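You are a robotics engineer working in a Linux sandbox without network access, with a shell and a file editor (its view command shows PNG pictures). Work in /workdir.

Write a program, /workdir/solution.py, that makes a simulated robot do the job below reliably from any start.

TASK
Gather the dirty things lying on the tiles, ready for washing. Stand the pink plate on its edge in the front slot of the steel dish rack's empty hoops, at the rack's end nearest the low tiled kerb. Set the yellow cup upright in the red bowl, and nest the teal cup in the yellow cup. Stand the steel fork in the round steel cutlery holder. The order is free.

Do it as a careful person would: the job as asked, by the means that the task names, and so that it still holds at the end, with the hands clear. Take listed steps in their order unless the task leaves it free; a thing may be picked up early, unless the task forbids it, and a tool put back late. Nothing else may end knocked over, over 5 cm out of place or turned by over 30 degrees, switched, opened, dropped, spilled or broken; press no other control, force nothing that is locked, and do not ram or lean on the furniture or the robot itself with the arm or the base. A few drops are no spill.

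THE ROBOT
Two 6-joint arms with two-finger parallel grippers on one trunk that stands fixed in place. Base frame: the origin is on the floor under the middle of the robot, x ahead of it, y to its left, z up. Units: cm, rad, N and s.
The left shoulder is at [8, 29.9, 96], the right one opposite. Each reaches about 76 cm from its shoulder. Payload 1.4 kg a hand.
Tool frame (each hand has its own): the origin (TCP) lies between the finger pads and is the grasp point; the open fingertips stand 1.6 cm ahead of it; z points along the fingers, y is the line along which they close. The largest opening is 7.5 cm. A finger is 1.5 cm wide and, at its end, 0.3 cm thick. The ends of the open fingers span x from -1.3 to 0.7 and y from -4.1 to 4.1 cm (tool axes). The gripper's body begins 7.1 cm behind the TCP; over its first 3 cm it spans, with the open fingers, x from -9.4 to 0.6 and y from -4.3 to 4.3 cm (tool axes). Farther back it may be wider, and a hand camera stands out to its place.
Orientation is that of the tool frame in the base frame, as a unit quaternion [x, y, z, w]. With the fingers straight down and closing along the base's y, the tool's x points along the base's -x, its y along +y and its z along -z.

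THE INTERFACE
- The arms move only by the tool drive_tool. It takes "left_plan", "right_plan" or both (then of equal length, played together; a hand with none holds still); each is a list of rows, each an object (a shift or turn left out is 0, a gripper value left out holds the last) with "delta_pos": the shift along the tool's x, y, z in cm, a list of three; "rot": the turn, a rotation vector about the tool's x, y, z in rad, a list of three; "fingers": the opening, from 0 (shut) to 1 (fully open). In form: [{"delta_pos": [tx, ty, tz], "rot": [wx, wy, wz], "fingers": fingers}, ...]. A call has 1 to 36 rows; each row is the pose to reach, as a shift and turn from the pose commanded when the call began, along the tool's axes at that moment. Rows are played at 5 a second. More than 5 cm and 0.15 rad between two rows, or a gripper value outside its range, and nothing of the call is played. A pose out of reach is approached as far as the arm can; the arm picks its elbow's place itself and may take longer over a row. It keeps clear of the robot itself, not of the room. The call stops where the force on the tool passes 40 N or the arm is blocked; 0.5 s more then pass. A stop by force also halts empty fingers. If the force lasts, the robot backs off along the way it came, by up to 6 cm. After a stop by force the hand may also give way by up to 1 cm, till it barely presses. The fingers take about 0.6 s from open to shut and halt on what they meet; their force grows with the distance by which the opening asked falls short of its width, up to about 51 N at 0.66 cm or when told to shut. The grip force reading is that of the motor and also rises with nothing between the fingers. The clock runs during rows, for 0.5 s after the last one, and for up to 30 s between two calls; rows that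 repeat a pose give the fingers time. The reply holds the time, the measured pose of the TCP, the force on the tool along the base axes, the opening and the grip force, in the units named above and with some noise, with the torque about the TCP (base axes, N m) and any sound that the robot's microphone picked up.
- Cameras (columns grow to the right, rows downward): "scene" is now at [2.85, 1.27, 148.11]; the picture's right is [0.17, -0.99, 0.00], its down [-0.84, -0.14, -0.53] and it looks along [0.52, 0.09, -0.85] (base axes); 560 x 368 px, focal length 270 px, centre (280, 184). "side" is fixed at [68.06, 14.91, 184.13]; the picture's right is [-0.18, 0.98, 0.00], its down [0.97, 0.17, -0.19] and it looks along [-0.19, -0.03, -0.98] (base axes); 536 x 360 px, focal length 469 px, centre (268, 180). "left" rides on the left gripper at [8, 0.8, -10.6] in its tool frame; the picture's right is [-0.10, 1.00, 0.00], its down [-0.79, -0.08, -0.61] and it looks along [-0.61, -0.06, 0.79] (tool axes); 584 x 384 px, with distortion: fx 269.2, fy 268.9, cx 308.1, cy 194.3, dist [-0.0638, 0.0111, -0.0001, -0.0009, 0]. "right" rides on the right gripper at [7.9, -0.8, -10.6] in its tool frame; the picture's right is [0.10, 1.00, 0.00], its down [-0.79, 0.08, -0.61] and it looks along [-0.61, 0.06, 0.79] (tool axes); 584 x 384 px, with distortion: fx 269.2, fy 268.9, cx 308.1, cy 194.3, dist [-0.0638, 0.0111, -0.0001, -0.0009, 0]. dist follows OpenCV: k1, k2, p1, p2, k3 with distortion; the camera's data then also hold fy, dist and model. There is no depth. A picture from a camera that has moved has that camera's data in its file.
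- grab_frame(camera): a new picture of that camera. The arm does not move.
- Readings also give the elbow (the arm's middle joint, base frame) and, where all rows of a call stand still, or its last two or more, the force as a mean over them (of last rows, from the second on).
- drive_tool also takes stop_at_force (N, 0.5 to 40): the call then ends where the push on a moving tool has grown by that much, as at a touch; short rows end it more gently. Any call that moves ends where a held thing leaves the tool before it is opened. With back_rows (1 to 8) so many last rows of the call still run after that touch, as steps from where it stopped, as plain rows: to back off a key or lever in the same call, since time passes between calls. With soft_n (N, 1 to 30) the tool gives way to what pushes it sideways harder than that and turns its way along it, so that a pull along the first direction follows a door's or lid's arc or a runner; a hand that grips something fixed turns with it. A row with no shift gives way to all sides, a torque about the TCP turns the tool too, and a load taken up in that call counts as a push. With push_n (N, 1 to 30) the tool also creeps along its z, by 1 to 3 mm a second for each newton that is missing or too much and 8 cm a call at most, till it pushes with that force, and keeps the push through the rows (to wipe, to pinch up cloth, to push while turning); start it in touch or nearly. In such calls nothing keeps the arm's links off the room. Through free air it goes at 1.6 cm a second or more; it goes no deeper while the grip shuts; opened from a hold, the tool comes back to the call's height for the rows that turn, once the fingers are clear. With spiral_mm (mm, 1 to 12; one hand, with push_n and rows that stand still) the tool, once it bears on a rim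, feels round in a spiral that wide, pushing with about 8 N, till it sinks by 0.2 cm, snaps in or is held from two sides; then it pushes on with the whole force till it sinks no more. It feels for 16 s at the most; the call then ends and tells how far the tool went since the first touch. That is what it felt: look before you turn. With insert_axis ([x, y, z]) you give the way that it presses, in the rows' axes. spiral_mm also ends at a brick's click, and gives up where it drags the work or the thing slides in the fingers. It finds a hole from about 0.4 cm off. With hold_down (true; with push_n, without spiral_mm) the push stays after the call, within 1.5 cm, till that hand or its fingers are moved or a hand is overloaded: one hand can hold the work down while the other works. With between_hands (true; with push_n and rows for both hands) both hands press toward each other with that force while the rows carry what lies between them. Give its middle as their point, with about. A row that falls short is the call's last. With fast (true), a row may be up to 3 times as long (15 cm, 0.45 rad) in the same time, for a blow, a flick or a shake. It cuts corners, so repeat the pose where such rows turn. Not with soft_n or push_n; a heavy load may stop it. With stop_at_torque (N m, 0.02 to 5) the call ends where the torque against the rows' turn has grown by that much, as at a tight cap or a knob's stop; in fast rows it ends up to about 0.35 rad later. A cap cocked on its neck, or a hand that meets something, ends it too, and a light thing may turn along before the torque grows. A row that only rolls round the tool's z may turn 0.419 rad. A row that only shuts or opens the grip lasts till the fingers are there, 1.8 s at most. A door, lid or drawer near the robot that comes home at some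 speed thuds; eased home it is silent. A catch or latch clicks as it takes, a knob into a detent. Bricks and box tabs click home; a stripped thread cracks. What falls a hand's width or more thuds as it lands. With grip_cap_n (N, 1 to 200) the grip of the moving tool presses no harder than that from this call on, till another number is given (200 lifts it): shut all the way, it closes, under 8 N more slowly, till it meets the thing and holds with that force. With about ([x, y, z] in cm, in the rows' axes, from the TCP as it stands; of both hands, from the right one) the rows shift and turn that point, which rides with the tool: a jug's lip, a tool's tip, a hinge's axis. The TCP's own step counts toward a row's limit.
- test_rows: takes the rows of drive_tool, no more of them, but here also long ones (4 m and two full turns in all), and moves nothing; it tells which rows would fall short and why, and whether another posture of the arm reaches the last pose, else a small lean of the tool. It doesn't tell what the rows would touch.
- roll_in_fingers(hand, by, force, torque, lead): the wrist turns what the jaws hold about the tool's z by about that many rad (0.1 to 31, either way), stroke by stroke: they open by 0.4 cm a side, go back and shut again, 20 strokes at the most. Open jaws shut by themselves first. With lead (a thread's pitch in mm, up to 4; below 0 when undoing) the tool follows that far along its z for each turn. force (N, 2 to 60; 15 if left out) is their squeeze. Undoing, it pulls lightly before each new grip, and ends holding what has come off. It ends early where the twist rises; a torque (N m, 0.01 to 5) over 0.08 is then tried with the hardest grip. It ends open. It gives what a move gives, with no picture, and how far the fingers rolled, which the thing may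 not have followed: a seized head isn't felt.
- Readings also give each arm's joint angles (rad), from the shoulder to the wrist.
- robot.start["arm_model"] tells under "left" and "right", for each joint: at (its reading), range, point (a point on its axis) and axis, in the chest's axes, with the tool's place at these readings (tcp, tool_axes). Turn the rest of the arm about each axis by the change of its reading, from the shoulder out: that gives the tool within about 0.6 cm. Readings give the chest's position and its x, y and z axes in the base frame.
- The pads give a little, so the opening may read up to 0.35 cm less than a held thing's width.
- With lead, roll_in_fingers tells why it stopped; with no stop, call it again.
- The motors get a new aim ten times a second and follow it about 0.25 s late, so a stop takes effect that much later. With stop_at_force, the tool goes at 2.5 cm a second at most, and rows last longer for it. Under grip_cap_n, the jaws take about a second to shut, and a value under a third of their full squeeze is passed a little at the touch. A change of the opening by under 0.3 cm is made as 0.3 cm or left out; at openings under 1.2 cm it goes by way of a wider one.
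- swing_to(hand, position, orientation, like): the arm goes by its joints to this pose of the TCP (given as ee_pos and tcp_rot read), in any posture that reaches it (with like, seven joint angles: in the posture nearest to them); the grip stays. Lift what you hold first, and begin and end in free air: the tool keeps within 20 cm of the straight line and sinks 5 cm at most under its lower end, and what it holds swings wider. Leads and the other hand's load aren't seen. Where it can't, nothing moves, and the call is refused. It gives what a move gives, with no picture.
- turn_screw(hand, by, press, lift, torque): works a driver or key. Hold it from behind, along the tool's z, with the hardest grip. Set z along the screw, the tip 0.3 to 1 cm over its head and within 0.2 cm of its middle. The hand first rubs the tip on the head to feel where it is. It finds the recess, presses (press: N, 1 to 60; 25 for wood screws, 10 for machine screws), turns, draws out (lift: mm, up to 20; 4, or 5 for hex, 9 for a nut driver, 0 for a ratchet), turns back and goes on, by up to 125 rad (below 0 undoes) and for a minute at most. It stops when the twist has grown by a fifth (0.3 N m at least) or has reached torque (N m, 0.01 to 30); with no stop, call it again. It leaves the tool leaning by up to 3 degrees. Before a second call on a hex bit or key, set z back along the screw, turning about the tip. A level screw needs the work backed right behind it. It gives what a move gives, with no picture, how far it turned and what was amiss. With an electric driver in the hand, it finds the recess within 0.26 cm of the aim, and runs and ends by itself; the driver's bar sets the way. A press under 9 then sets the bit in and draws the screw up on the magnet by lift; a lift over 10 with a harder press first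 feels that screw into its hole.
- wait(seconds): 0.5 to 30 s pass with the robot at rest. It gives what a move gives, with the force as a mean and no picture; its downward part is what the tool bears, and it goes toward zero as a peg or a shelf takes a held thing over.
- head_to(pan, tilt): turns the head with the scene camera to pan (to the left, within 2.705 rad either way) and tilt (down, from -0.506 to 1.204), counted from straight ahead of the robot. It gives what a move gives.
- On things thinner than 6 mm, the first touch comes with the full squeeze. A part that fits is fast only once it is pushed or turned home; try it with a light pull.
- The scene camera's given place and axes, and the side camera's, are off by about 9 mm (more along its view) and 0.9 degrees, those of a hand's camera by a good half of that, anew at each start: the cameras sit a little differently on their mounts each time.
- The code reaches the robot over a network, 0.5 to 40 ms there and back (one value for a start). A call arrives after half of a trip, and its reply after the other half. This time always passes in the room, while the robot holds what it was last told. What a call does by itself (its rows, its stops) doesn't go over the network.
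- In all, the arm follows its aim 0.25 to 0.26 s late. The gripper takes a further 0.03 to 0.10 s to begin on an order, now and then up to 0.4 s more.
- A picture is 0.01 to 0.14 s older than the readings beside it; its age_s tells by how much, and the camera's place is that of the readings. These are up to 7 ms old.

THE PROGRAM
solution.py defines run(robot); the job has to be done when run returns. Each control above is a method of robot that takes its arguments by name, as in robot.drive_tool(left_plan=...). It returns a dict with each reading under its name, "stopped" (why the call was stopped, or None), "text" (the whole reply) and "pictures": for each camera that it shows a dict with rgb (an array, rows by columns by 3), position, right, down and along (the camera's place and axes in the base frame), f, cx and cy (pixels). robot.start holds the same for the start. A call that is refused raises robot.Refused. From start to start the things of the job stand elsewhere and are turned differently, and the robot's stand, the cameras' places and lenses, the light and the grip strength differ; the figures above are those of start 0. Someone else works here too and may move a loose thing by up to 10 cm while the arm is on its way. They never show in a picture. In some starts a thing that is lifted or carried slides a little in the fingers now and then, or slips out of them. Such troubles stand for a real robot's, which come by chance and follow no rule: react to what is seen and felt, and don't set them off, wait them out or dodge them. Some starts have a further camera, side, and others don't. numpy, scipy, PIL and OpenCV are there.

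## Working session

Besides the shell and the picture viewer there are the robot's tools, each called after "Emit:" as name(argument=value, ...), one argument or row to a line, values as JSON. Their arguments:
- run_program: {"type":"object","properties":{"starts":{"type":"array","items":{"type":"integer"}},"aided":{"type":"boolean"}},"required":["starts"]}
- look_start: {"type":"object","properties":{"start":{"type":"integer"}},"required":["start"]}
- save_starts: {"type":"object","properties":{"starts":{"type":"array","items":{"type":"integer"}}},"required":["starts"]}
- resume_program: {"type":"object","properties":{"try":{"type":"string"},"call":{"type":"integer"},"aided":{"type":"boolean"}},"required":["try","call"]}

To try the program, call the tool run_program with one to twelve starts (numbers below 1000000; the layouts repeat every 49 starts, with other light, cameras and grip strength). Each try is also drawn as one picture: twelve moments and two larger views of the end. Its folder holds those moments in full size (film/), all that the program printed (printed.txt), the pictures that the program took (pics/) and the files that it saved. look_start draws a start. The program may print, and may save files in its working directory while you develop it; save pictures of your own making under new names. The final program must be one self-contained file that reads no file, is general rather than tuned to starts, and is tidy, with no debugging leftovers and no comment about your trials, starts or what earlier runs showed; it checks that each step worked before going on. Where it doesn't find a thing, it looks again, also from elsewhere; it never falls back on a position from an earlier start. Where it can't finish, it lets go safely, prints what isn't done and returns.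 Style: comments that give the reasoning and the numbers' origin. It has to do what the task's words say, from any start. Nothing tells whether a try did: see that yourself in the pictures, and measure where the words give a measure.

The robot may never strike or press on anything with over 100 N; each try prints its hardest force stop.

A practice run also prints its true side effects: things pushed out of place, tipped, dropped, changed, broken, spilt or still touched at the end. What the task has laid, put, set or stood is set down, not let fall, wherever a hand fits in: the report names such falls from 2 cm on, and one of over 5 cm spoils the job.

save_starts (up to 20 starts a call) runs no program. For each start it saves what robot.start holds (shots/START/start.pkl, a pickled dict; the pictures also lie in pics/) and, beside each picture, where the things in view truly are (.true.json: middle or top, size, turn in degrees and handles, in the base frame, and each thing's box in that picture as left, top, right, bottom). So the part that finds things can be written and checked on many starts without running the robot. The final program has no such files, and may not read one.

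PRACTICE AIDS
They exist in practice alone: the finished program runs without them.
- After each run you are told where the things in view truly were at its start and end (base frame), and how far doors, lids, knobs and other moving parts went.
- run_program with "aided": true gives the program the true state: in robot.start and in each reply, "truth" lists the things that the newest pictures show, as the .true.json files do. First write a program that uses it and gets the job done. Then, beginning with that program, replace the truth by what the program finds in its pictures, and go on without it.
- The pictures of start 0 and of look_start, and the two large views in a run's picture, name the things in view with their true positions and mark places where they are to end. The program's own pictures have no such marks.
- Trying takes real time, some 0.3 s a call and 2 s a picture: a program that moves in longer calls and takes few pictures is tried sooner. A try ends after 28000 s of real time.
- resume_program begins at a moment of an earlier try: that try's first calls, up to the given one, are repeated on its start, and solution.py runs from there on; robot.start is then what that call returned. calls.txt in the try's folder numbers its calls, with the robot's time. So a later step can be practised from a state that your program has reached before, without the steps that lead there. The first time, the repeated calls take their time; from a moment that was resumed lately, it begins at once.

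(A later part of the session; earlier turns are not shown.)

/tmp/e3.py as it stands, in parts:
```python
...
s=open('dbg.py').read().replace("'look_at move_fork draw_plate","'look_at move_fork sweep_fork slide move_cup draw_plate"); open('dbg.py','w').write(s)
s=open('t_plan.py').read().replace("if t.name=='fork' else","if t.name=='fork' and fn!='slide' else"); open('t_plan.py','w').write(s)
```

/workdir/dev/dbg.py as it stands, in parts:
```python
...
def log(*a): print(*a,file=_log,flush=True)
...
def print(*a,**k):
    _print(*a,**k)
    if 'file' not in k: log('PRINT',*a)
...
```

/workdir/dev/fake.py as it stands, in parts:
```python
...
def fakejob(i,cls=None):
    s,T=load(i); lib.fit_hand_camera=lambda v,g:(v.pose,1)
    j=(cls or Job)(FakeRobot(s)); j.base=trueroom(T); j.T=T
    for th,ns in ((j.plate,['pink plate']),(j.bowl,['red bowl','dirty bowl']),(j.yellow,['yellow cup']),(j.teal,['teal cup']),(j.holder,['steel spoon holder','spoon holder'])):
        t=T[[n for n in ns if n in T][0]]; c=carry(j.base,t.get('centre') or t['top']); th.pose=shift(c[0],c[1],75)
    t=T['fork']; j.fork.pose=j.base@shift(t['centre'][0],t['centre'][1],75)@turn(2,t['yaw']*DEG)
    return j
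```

```bash
cd /workdir/dev; sed -i 's/lambda v,g:(v.pose,1)/lambda v,g:v.pose/' fake.py; python3 - <<'EOF'
import re,glob,numpy as np
def vec(s): return np.array([float(x) for x in s.split()])
R=[]
for f in sorted(glob.glob('../runs/0[23]*/log.txt')):
    L=open(f).read().split('\n')
    for i in range(len(L)-3):
        if ' rows at' in L[i] and ' rows at' in L[i+1] and (L[i+2].startswith('>let_go') or 'fingers 0 ' in L[i+2]):
            a=[vec(s) for s in re.findall(r'\[([-\d. ]*?)\]',L[i])[:3]]; b=[vec(s) for s in re.findall(r'\[([-\d. ]*?)\]',L[i+1])[:3]]
            if np.abs((a[0]-a[1])-(b[0]-b[1])).max()<.05 and a[2][2]>5: R.append((a[2][2],a[1][2],a[0][2]-b[0][2],b[2][2],b[0][2],f[8:-8]))
for r in sorted(R): print(*[round(float(x),2) for x in r[:-1]],r[-1])
EOF
OMP_NUM_THREADS=1 timeout 560 python3 t_plan.py 0 | grep -c -v '!!'
```

```text
5.3 0.62 0.15 8.7 83.31 021_start83
5.7 0.94 0.44 6.6 88.3 032_start181
5.7 1.19 0.15 8.3 76.94 030_start154
6.1 1.21 0.01 6.5 87.31 033_start202
6.2 1.02 -0.03 7.8 76.95 021_start7
6.3 0.64 -0.04 11.5 77.02 020_start88
6.3 0.77 0.14 10.3 88.5 021_start83
9.5 1.27 0.13 18.7 77.04 026_start34
9.8 0.63 0.03 11.6 77.36 032_start181
10.1 1.27 0.14 18.8 77.03 033_start181
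10.2 0.94 0.05 22.9 76.99 020_start34
10.2 1.04 -0.02 22.0 77.14 033_start202
10.3 1.01 0.07 19.6 76.99 033_start181
10.5 1.29 0.08 21.0 77.25 020_start83
10.6 1.11 0.07 21.2 77.09 033_start230
11.0 1.06 0.06 21.5 77.05 033_start181
11.5 1.07 0.08 21.7 77.04 032_start181
11.8 1.08 0.06 22.2 77.07 032_start181
12.5 1.02 0.06 23.3 77.0 026_start83
12.5 1.15 0.1 21.8 77.1 033_start279
13.0 1.15 0.08 22.5 77.12 020_start83
15.3 0.99 0.0 22.9 77.07 033_start202
40
```

Emit:
run_program(
  starts=[209,181,230,208,199,232,227,203,200,204,207,210],
  aided=true,
)

```text
start 209: the program ran to its end; ended at 308 s after 157 calls; force stops 0; side effects: none; picture: runs/037_start209/film.png
truly, at the start (base frame, cm): pink plate middle [49.6, 22.7, 76.7], turned 36.0 degrees; left front plate slot top [76.1, 34.3, 84.5], turned -52.0 degrees; yellow cup middle [65.0, 8.7, 79.0], turned -52.0 degrees; dirty bowl top [32.0, 8.5, 76.0], turned -38.0 degrees; teal cup middle [52.1, -2.5, 79.0], turned -35.0 degrees; dirty cup top [65.0, 8.7, 75.6], turned -52.0 degrees; fork middle [51.1, -13.6, 76.1], turned -54.0 degrees; spoon holder top [72.9, -11.6, 75.4], turned -163.0 degrees; steel spoon holder middle [72.9, -11.6, 80.8], turned -163.0 degrees; red bowl middle [32.0, 8.5, 78.2], turned -38.0 degrees; plaster chip middle [36.8, 75.8, 75.1], turned 18.0 degrees
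truly, at the end (base frame, cm): pink plate middle [76.5, 34.0, 95.1], turned -60.0 degrees; left front plate slot top [76.1, 34.3, 84.5], turned -52.0 degrees; yellow cup middle [32.0, 8.3, 80.0], turned 179.0 degrees; dirty bowl top [32.0, 8.5, 76.0], turned -38.0 degrees; teal cup middle [32.0, 8.3, 84.5], turned -104.0 degrees; dirty cup top [32.0, 8.3, 76.6], turned 179.0 degrees; fork middle [74.6, -11.1, 83.3], turned -167.0 degrees; spoon holder top [72.8, -11.5, 75.4], turned -162.0 degrees; red bowl middle [32.0, 8.5, 78.2], turned -38.0 degrees
teal cup: the teal cup is not where it was
All four things are in their places.

start 181: the program ran to its end; ended at 315 s after 158 calls; force stops 0; side effects: none; picture: runs/037_start181/film.png
truly, at the start (base frame, cm): pink plate middle [53.7, -37.0, 76.7], turned 146.0 degrees; left front plate slot top [68.7, -59.9, 84.5], turned -132.0 degrees; yellow cup middle [41.7, -53.1, 79.0], turned -132.0 degrees; dirty bowl top [39.7, -16.6, 76.0], turned 62.0 degrees; teal cup middle [23.5, -50.9, 79.0], turned 147.0 degrees; dirty cup top [41.7, -53.1, 75.6], turned -132.0 degrees; fork middle [9.2, -46.7, 76.1], turned -121.0 degrees; spoon holder top [22.4, -66.5, 75.4], turned 140.0 degrees; red bowl middle [39.7, -16.6, 78.2], turned 62.0 degrees; steel spoon holder middle [22.4, -66.5, 80.8], turned 140.0 degrees; blue scouring sponge middle [35.9, -72.2, 75.9]
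truly, at the end (base frame, cm): pink plate middle [68.8, -60.5, 95.1], turned -137.0 degrees; left front plate slot top [68.7, -59.9, 84.5], turned -132.0 degrees; yellow cup middle [39.9, -16.9, 80.0], turned -149.0 degrees; dirty bowl top [39.7, -16.6, 76.0], turned 62.0 degrees; teal cup middle [39.9, -16.9, 84.5], turned -149.0 degrees; dirty cup top [39.9, -16.9, 76.6], turned -149.0 degrees; fork middle [21.8, -68.7, 82.7], turned -113.0 degrees; spoon holder top [22.4, -66.6, 75.4], turned 140.0 degrees; steel spoon holder middle [22.4, -66.6, 80.8], turned 140.0 degrees; steel wok turner middle [9.0, -85.2, 85.1], turned 160.0 degrees; blue scouring sponge middle [35.9, -72.2, 75.9]; big wash pot middle [-0.1, -82.1, 81.3], turned -145.0 degrees
teal cup: the teal cup is not where it was
fork: the right arm was stopped: stopped in row 7 (right hand): the held thing left the tool; the commanded pose is now the measured one
All four things are in their places.

start 230: the program ran to its end; ended at 277 s after 143 calls; force stops 0; side effects: none; picture: runs/037_start230/film.png
truly, at the start (base frame, cm): pink plate middle [53.7, -37.0, 76.7], turned 146.0 degrees; left front plate slot top [68.7, -59.9, 84.5], turned -132.0 degrees; yellow cup middle [41.7, -53.1, 79.0], turned -132.0 degrees; dirty bowl top [39.7, -16.6, 76.0], turned 62.0 degrees; teal cup middle [23.5, -50.9, 79.0], turned 147.0 degrees; dirty cup top [41.7, -53.1, 75.6], turned -132.0 degrees; fork middle [9.2, -46.7, 76.1], turned -121.0 degrees; spoon holder top [22.4, -66.5, 75.4], turned 140.0 degrees; red bowl middle [39.7, -16.6, 78.2], turned 62.0 degrees; steel spoon holder middle [22.4, -66.5, 80.8], turned 140.0 degrees
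truly, at the end (base frame, cm): pink plate middle [68.6, -60.4, 95.1], turned -140.0 degrees; left front plate slot top [68.7, -59.9, 84.5], turned -132.0 degrees; yellow cup middle [39.8, -16.8, 80.0], turned -148.0 degrees; dirty bowl top [39.7, -16.6, 76.0], turned 62.0 degrees; teal cup middle [39.8, -16.8, 84.8], turned -102.0 degrees; dirty cup top [39.8, -16.8, 76.6], turned -148.0 degrees; fork middle [20.6, -67.2, 83.4], turned 31.0 degrees; spoon holder top [22.4, -66.6, 75.4], turned 140.0 degrees; steel spoon holder middle [22.4, -66.6, 80.8], turned 140.0 degrees; steel wok turner middle [9.0, -85.2, 85.1], turned 160.0 degrees; blue scouring sponge middle [35.9, -72.2, 75.9]; big wash pot middle [-0.1, -82.1, 81.3], turned -145.0 degrees
truly, parts that move: blue tap lever turns from 0 (shut) to 90 (open) degrees: 0 at the start, 0 to 0 on the way, 0 at the end
fork: the right arm was stopped: stopped in row 1 (right hand): the held thing left the tool; the commanded pose is now the measured one
All four things are in their places.

start 208: the program ran to its end; ended at 317 s after 153 calls; force stops 0; side effects: none; picture: runs/037_start208/film.png
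truly, at the start (base frame, cm): pink plate middle [44.6, 38.9, 76.7], turned -45.0 degrees; left front plate slot top [70.2, 55.1, 84.5], turned -45.0 degrees; yellow cup middle [60.8, 25.8, 79.0], turned -49.0 degrees; dirty bowl top [32.4, 21.3, 76.0], turned 137.0 degrees; teal cup middle [51.1, 20.0, 79.0], turned 149.0 degrees; dirty cup top [60.8, 25.8, 75.6], turned -49.0 degrees; fork middle [59.7, -0.6, 76.1], turned -150.0 degrees; spoon holder top [66.6, 15.7, 75.4], turned -45.0 degrees; red bowl middle [32.4, 21.3, 78.2], turned 137.0 degrees
truly, at the end (base frame, cm): pink plate middle [71.1, 55.9, 94.4], turned -153.0 degrees; left front plate slot top [70.2, 55.1, 84.5], turned -45.0 degrees; yellow cup middle [32.9, 21.1, 80.0], turned -161.0 degrees; dirty bowl top [32.4, 21.3, 76.0], turned 137.0 degrees; teal cup middle [32.9, 21.1, 84.5], turned 96.0 degrees; dirty cup top [32.9, 21.1, 76.6], turned -161.0 degrees; fork middle [68.4, 15.0, 83.3], turned 162.0 degrees; spoon holder top [66.7, 15.6, 75.4], turned -45.0 degrees; red bowl middle [32.4, 21.3, 78.2], turned 137.0 degrees
All four things are in their places.

start 199: the program ran to its end; ended at 239 s after 122 calls; force stops 0; side effects: none; picture: runs/037_start199/film.png
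truly, at the start (base frame, cm): pink plate middle [46.5, 23.5, 76.7], turned -85.0 degrees; left front plate slot top [76.5, 19.4, 84.5], turned -85.0 degrees; yellow cup middle [50.1, 5.5, 79.0], turned 1.0 degrees; dirty bowl top [26.9, 18.8, 76.0], turned -85.0 degrees; teal cup middle [39.3, 2.7, 79.0], turned 68.0 degrees; dirty cup top [50.1, 5.5, 75.6], turned 1.0 degrees; fork middle [28.1, -10.9, 76.1], turned 103.0 degrees; spoon holder top [48.3, -9.7, 75.4], turned 17.0 degrees; big wash pot middle [46.4, -46.4, 81.3], turned -98.0 degrees; red bowl middle [26.9, 18.8, 78.2], turned -85.0 degrees; steel wok turner middle [54.9, -41.8, 85.1], turned -152.0 degrees; steel spoon holder middle [48.3, -9.7, 80.8], turned 17.0 degrees; blue scouring sponge middle [63.5, -13.0, 75.9]
truly, at the end (base frame, cm): pink plate middle [77.8, 19.4, 94.4], turned 120.0 degrees; left front plate slot top [76.5, 19.4, 84.5], turned -85.0 degrees; yellow cup middle [26.8, 18.7, 80.0], turned -64.0 degrees; dirty bowl top [26.9, 18.8, 76.0], turned -85.0 degrees; teal cup middle [26.8, 18.7, 84.5], turned 91.0 degrees; dirty cup top [26.8, 18.7, 76.6], turned -64.0 degrees; fork middle [49.0, -8.0, 83.3], turned -110.0 degrees; spoon holder top [48.3, -9.7, 75.4], turned 17.0 degrees; steel spoon holder middle [48.3, -9.7, 80.8], turned 17.0 degrees; big wash pot middle [46.4, -46.4, 81.3], turned -98.0 degrees; steel wok turner middle [54.9, -41.8, 85.1], turned -152.0 degrees; red bowl middle [26.9, 18.8, 78.2], turned -85.0 degrees
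All four things are in their places.

start 232: the program ran to its end; ended at 213 s after 123 calls; force stops 0; side effects: none; picture: runs/037_start232/film.png
truly, at the start (base frame, cm): pink plate middle [49.2, 11.8, 76.7], turned 7.0 degrees; left front plate slot top [74.7, 6.3, 84.5], turned -91.0 degrees; yellow cup middle [49.9, -6.5, 79.0], turned -91.0 degrees; dirty bowl top [26.2, 16.8, 76.0], turned -100.0 degrees; teal cup middle [36.3, -7.3, 79.0], turned -57.0 degrees; dirty cup top [49.9, -6.5, 75.6], turned -91.0 degrees; fork middle [26.5, -26.5, 76.1], turned -12.0 degrees; steel spoon holder middle [44.6, -23.6, 80.8], turned 178.0 degrees; red bowl middle [26.2, 16.8, 78.2], turned -100.0 degrees; blue scouring sponge middle [58.2, -24.6, 75.9]; steel wok turner middle [46.5, -52.2, 85.1], turned -159.0 degrees; big wash pot middle [37.6, -55.8, 81.3], turned -104.0 degrees; small white bowl middle [74.1, -19.3, 92.6], turned 10.0 degrees; mint green pan middle [72.8, -18.6, 88.8], turned 151.0 degrees; blue bowl middle [80.0, -29.9, 94.7], turned -16.0 degrees; wooden spatula middle [79.7, -11.3, 84.6], turned -178.0 degrees
truly, at the end (base frame, cm): pink plate middle [75.9, 6.1, 94.4], turned 90.0 degrees; left front plate slot top [74.7, 6.3, 84.5], turned -91.0 degrees; yellow cup middle [27.0, 17.9, 80.0], turned 18.0 degrees; dirty bowl top [26.2, 16.8, 76.0], turned -100.0 degrees; teal cup middle [27.0, 17.9, 84.5], turned -8.0 degrees; dirty cup top [27.0, 17.9, 76.6], turned 18.0 degrees; fork middle [46.0, -24.8, 83.3], turned 139.0 degrees; red bowl middle [26.2, 16.8, 78.2], turned -100.0 degrees; steel spoon holder middle [44.6, -23.6, 80.8], turned 178.0 degrees; steel wok turner middle [46.5, -52.2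, 85.1], turned -159.0 degrees; big wash pot middle [37.6, -55.8, 81.3], turned -104.0 degrees; blue scouring sponge middle [58.2, -24.6, 75.9]
truly, parts that move: blue tap lever turns from 0 (shut) to 90 (open) degrees: 0 at the start, 0 to 0 on the way, 0 at the end
All four things are in their places.

start 227: the program ran to its end; ended at 167 s after 102 calls; force stops 0; side effects: none; picture: runs/037_start227/film.png
truly, at the start (base frame, cm): pink plate middle [54.0, -10.3, 76.7], turned 87.0 degrees; left front plate slot top [80.8, -14.3, 84.5], turned -87.0 degrees; yellow cup middle [56.9, -28.7, 79.0], turned -87.0 degrees; dirty bowl top [30.9, -8.4, 76.0], turned 14.0 degrees; teal cup middle [47.8, -31.1, 79.0], turned -2.0 degrees; dirty cup top [56.9, -28.7, 75.6], turned -87.0 degrees; fork middle [30.4, -32.1, 76.1], turned 115.0 degrees; spoon holder top [52.3, -49.5, 75.4], turned 69.0 degrees; red bowl middle [30.9, -8.4, 78.2], turned 14.0 degrees; steel spoon holder middle [52.3, -49.5, 80.8], turned 69.0 degrees
truly, at the end (base frame, cm): pink plate middle [82.0, -14.4, 94.4], turned -142.0 degrees; left front plate slot top [80.8, -14.3, 84.5], turned -87.0 degrees; yellow cup middle [31.2, -8.1, 80.0], turned -115.0 degrees; dirty bowl top [30.9, -8.4, 76.0], turned 14.0 degrees; teal cup middle [31.2, -8.1, 84.9], turned 50.0 degrees; dirty cup top [31.2, -8.1, 76.6], turned -115.0 degrees; fork middle [54.2, -49.5, 83.3], turned -178.0 degrees; spoon holder top [52.4, -49.5, 75.4], turned 69.0 degrees
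All four things are in their places.

start 203: the program ran to its end; ended at 314 s after 164 calls; force stops 0; side effects: none; picture: runs/037_start203/film.png
truly, at the start (base frame, cm): pink plate middle [51.5, 11.7, 76.7], turned 3.0 degrees; left front plate slot top [77.9, 2.8, 84.5], turned -92.0 degrees; yellow cup middle [52.9, -9.5, 79.0], turned -92.0 degrees; dirty bowl top [27.0, 10.1, 76.0], turned 162.0 degrees; teal cup middle [42.3, -8.9, 79.0], turned 110.0 degrees; dirty cup top [52.9, -9.5, 75.6], turned -92.0 degrees; fork middle [23.3, -18.7, 76.1], turned 66.0 degrees; spoon holder top [46.5, -21.2, 75.4], turned -92.0 degrees; red bowl middle [27.0, 10.1, 78.2], turned 162.0 degrees; steel spoon holder middle [46.5, -21.2, 80.8], turned -92.0 degrees
truly, at the end (base frame, cm): pink plate middle [78.3, 2.3, 95.1], turned -99.0 degrees; left front plate slot top [77.9, 2.8, 84.5], turned -92.0 degrees; yellow cup middle [26.9, 10.2, 80.0], turned -7.0 degrees; dirty bowl top [26.8, 10.1, 76.0], turned 163.0 degrees; teal cup middle [26.8, 10.3, 85.0], turned -147.0 degrees; dirty cup top [26.9, 10.2, 76.6], turned -7.0 degrees; fork middle [48.2, -21.3, 83.3], turned 177.0 degrees; spoon holder top [46.4, -21.2, 75.4], turned -92.0 degrees; big wash pot middle [39.7, -58.6, 81.3], turned -105.0 degrees; steel wok turner middle [48.7, -55.1, 85.1], turned -160.0 degrees
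truly, parts that move: blue tap lever turns from 0 (shut) to 90 (open) degrees: 0 at the start, 0 to 0 on the way, 0 at the end
All four things are in their places.

start 200: the program ran to its end; ended at 355 s after 172 calls; force stops 0; side effects: none; picture: runs/037_start200/film.png
truly, at the start (base frame, cm): pink plate middle [53.2, 0.9, 76.7], turned 104.0 degrees; left front plate slot top [78.6, -5.4, 84.5], turned -88.0 degrees; yellow cup middle [54.7, -19.7, 79.0], turned -88.0 degrees; dirty bowl top [28.6, -7.2, 76.0], turned -95.0 degrees; teal cup middle [39.3, -22.3, 79.0], turned 7.0 degrees; dirty cup top [54.7, -19.7, 75.6], turned -88.0 degrees; fork middle [28.8, -36.6, 76.1], turned 110.0 degrees; spoon holder top [49.2, -32.0, 75.4], turned -88.0 degrees; steel spoon holder middle [49.2, -32.0, 80.8], turned -88.0 degrees; red bowl middle [28.6, -7.2, 78.2], turned -95.0 degrees; blue scouring sponge middle [64.1, -37.3, 75.9]
truly, at the end (base frame, cm): pink plate middle [79.9, -5.6, 94.4], turned -60.0 degrees; left front plate slot top [78.6, -5.4, 84.5], turned -88.0 degrees; yellow cup middle [28.7, -6.7, 80.0], turned -49.0 degrees; dirty bowl top [28.6, -7.2, 76.0], turned -95.0 degrees; teal cup middle [28.7, -6.7, 84.9], turned 61.0 degrees; dirty cup top [28.7, -6.7, 76.6], turned -49.0 degrees; fork middle [50.8, -33.0, 83.3], turned 146.0 degrees; spoon holder top [49.3, -32.0, 75.4], turned -87.0 degrees; sponge middle [39.6, 74.7, 76.6]; big wash pot middle [45.5, -69.8, 81.3], turned -101.0 degrees
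truly, parts that move: blue tap lever turns from 0 (shut) to 90 (open) degrees: 0 at the start, 0 to 0 on the way, 0 at the end
pink plate: the left arm cannot reach
pink plate: no arm can take the pink plate and bring it to its place
pink plate: no arm can take the pink plate and bring it to its place
All four things are in their places.

start 204: the program ran to its end; ended at 191 s after 108 calls; force stops 0; side effects: none; picture: runs/037_start204/film.png
truly, at the start (base frame, cm): pink plate middle [50.8, 20.1, 76.7], turned -96.0 degrees; left front plate slot top [79.5, 10.4, 84.5], turned -96.0 degrees; yellow cup middle [53.7, -0.3, 79.0], turned -96.0 degrees; dirty bowl top [28.4, 16.5, 76.0], turned -19.0 degrees; teal cup middle [43.4, 2.6, 79.0], turned -124.0 degrees; dirty cup top [53.7, -0.3, 75.6], turned -96.0 degrees; fork middle [27.7, -5.7, 76.1], turned 137.0 degrees; spoon holder top [45.8, -13.7, 75.4], turned 22.0 degrees; steel wok turner middle [46.5, -45.6, 85.1], turned -163.0 degrees; steel spoon holder middle [45.8, -13.7, 80.8], turned 22.0 degrees; big wash pot middle [37.3, -48.5, 81.3], turned -109.0 degrees; blue scouring sponge middle [60.4, -19.0, 75.9]; small white bowl middle [76.7, -15.1, 92.6], turned 5.0 degrees; red bowl middle [28.4, 16.5, 78.2], turned -19.0 degrees; mint green pan middle [75.5, -14.3, 88.8], turned 147.0 degrees; blue bowl middle [81.8, -26.2, 94.7], turned -20.0 degrees
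truly, at the end (base frame, cm): pink plate middle [80.7, 10.1, 94.5], turned 108.0 degrees; left front plate slot top [79.5, 10.4, 84.5], turned -96.0 degrees; yellow cup middle [28.9, 17.2, 80.0], turned -43.0 degrees; dirty bowl top [28.4, 16.5, 76.0], turned -19.0 degrees; teal cup middle [28.9, 17.1, 84.7], turned -97.0 degrees; dirty cup top [28.9, 17.2, 76.6], turned -43.0 degrees; fork middle [47.1, -12.3, 83.3], turned -127.0 degrees; spoon holder top [45.8, -13.6, 75.4], turned 22.0 degrees; big wash pot middle [37.3, -48.5, 81.3], turned -109.0 degrees; steel wok turner middle [46.5, -45.6, 85.1], turned -163.0 degrees; steel spoon holder middle [45.8, -13.6, 80.8], turned 22.0 degrees; white soap tub middle [34.1, -77.7, 107.6], turned 12.0 degrees; red bowl middle [28.4, 16.5, 78.2], turned -19.0 degrees
truly, parts that move: blue tap lever turns from 0 (shut) to 90 (open) degrees: 0 at the start, 0 to 0 on the way, 0 at the end
All four things are in their places.

start 207: the program ran to its end; ended at 203 s after 119 calls; force stops 0; side effects: none; picture: runs/037_start207/film.png
truly, at the start (base frame, cm): pink plate middle [50.5, 29.2, 76.7], turned -88.0 degrees; left front plate slot top [80.3, 23.8, 84.5], turned -88.0 degrees; yellow cup middle [53.5, 9.2, 79.0], turned 4.0 degrees; dirty bowl top [29.1, 28.6, 76.0], turned -168.0 degrees; teal cup middle [40.6, 12.5, 79.0], turned 178.0 degrees; dirty cup top [53.5, 9.2, 75.6], turned 4.0 degrees; fork middle [32.2, -5.3, 76.1], turned -155.0 degrees; spoon holder top [51.2, -5.0, 75.4], turned -168.0 degrees; big wash pot middle [47.2, -40.6, 81.3], turned -101.0 degrees; steel wok turner middle [55.9, -36.4, 85.1], turned -155.0 degrees; red bowl middle [29.1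, 28.6, 78.2], turned -168.0 degrees; steel spoon holder middle [51.2, -5.0, 80.8], turned -168.0 degrees; blue scouring sponge middle [65.8, -8.1, 75.9]
truly, at the end (base frame, cm): pink plate middle [81.5, 23.6, 94.5], turned 83.0 degrees; left front plate slot top [80.3, 23.8, 84.5], turned -88.0 degrees; yellow cup middle [29.2, 28.7, 80.0], turned -74.0 degrees; dirty bowl top [29.1, 28.6, 76.0], turned -168.0 degrees; teal cup middle [29.2, 28.7, 85.0], turned -138.0 degrees; dirty cup top [29.2, 28.7, 76.6], turned -74.0 degrees; fork middle [52.7, -3.8, 83.3], turned -138.0 degrees; spoon holder top [51.3, -4.9, 75.4], turned -168.0 degrees; red bowl middle [29.1, 28.6, 78.2], turned -168.0 degrees; white soap tub middle [48.2, -69.9, 107.6], turned 20.0 degrees; big wash pot middle [47.2, -40.6, 81.3], turned -101.0 degrees
All four things are in their places.

start 210: the program ran to its end; ended at 979 s after 306 calls; force stops 0; side effects: none; picture: runs/037_start210/film.png
truly, at the start (base frame, cm): pink plate middle [52.8, 25.3, 76.7], turned -97.0 degrees; left front plate slot top [79.4, 19.2, 84.5], turned -90.0 degrees; yellow cup middle [50.4, 7.8, 79.0], turned 97.0 degrees; dirty bowl top [27.8, 23.9, 76.0], turned 91.0 degrees; teal cup middle [41.0, 8.1, 79.0], turned 89.0 degrees; dirty cup top [50.4, 7.8, 75.6], turned 97.0 degrees; fork middle [31.8, -13.1, 76.1], turned 33.0 degrees; spoon holder top [48.6, -5.3, 75.4], turned -16.0 degrees; steel wok turner middle [52.2, -39.7, 85.1], turned -158.0 degrees; big wash pot middle [43.4, -43.5, 81.3], turned -103.0 degrees; steel spoon holder middle [48.6, -5.3, 80.8], turned -16.0 degrees; blue scouring sponge middle [63.4, -11.9, 75.9]; red bowl middle [27.8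, 23.9, 78.2], turned 91.0 degrees; blue tap lever middle [33.9, -54.4, 120.2], turned to 0.0 degrees (shut 0.0, open 90.0); old pipe offcut middle [75.0, -53.4, 74.8], turned -90.0 degrees
truly, at the end (base frame, cm): pink plate middle [80.1, 18.9, 95.3], turned -60.0 degrees; left front plate slot top [79.4, 19.2, 84.5], turned -90.0 degrees; yellow cup middle [28.1, 23.5, 80.0], turned 10.0 degrees; dirty bowl top [27.5, 23.7, 76.0], turned 91.0 degrees; teal cup middle [28.1, 23.5, 84.5], turned 164.0 degrees; dirty cup top [28.1, 23.5, 76.6], turned 10.0 degrees; fork middle [49.2, -7.1, 83.4], turned 99.0 degrees; spoon holder top [48.5, -5.3, 75.4], turned -17.0 degrees; red bowl middle [27.5, 23.7, 78.2], turned 91.0 degrees; big wash pot middle [43.4, -43.5, 81.3], turned -103.0 degrees; white soap tub middle [43.1, -72.9, 107.6], turned 18.0 degrees; steel wok turner middle [52.2, -39.7, 85.1], turned -158.0 degrees
truly, parts that move: blue tap lever turns from 0 (shut) to 90 (open) degrees: 0 at the start, 0 to 0 on the way, 0 at the end
pink plate: no arm can take the pink plate and bring it to its place
pink plate: the left arm is held off the robot's own body
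fork: the fork has fallen beside the holder
fork: the fingers missed the fork
fork: no arm can take the fork and bring it to its place
fork: the fingers missed the fork
fork: the fingers missed the fork
Not done: fork
```

```bash
cd /workdir; ls; ls runs | tail -20; wc -l src/*.py; cat runs/037_start210/printed.txt | tail -60
```

```text
a.png
b.png
dev
dump.py
m0.png
m1.png
m2.png
m3.png
pics
runs
shots
solution.py
solution_v29.py
src
src_v14
src_v17
src_v19
src_v25
src_v29
start0
t.py
t2.py
033_start211
033_start213
033_start230
033_start261
033_start279
034_start209
035_start209
036_start209
037_start181
037_start199
037_start200
037_start203
037_start204
037_start207
037_start208
037_start209
037_start210
037_start227
037_start230
037_start232
   216 src/p1_geometry.py
   186 src/p2_room.py
   164 src/p3_things.py
   198 src/p3b_steel.py
    70 src/p4_space.py
   285 src/p5_arm.py
   291 src/p6_job.py
   628 src/p7_steps.py
  2038 total
pink plate: no arm can take the pink plate and bring it to its place
pink plate: the left arm is held off the robot's own body
fork: the fork has fallen beside the holder
fork: the fingers missed the fork
fork: no arm can take the fork and bring it to its place
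fork: the fingers missed the fork
fork: the fingers missed the fork
Not done: fork
```

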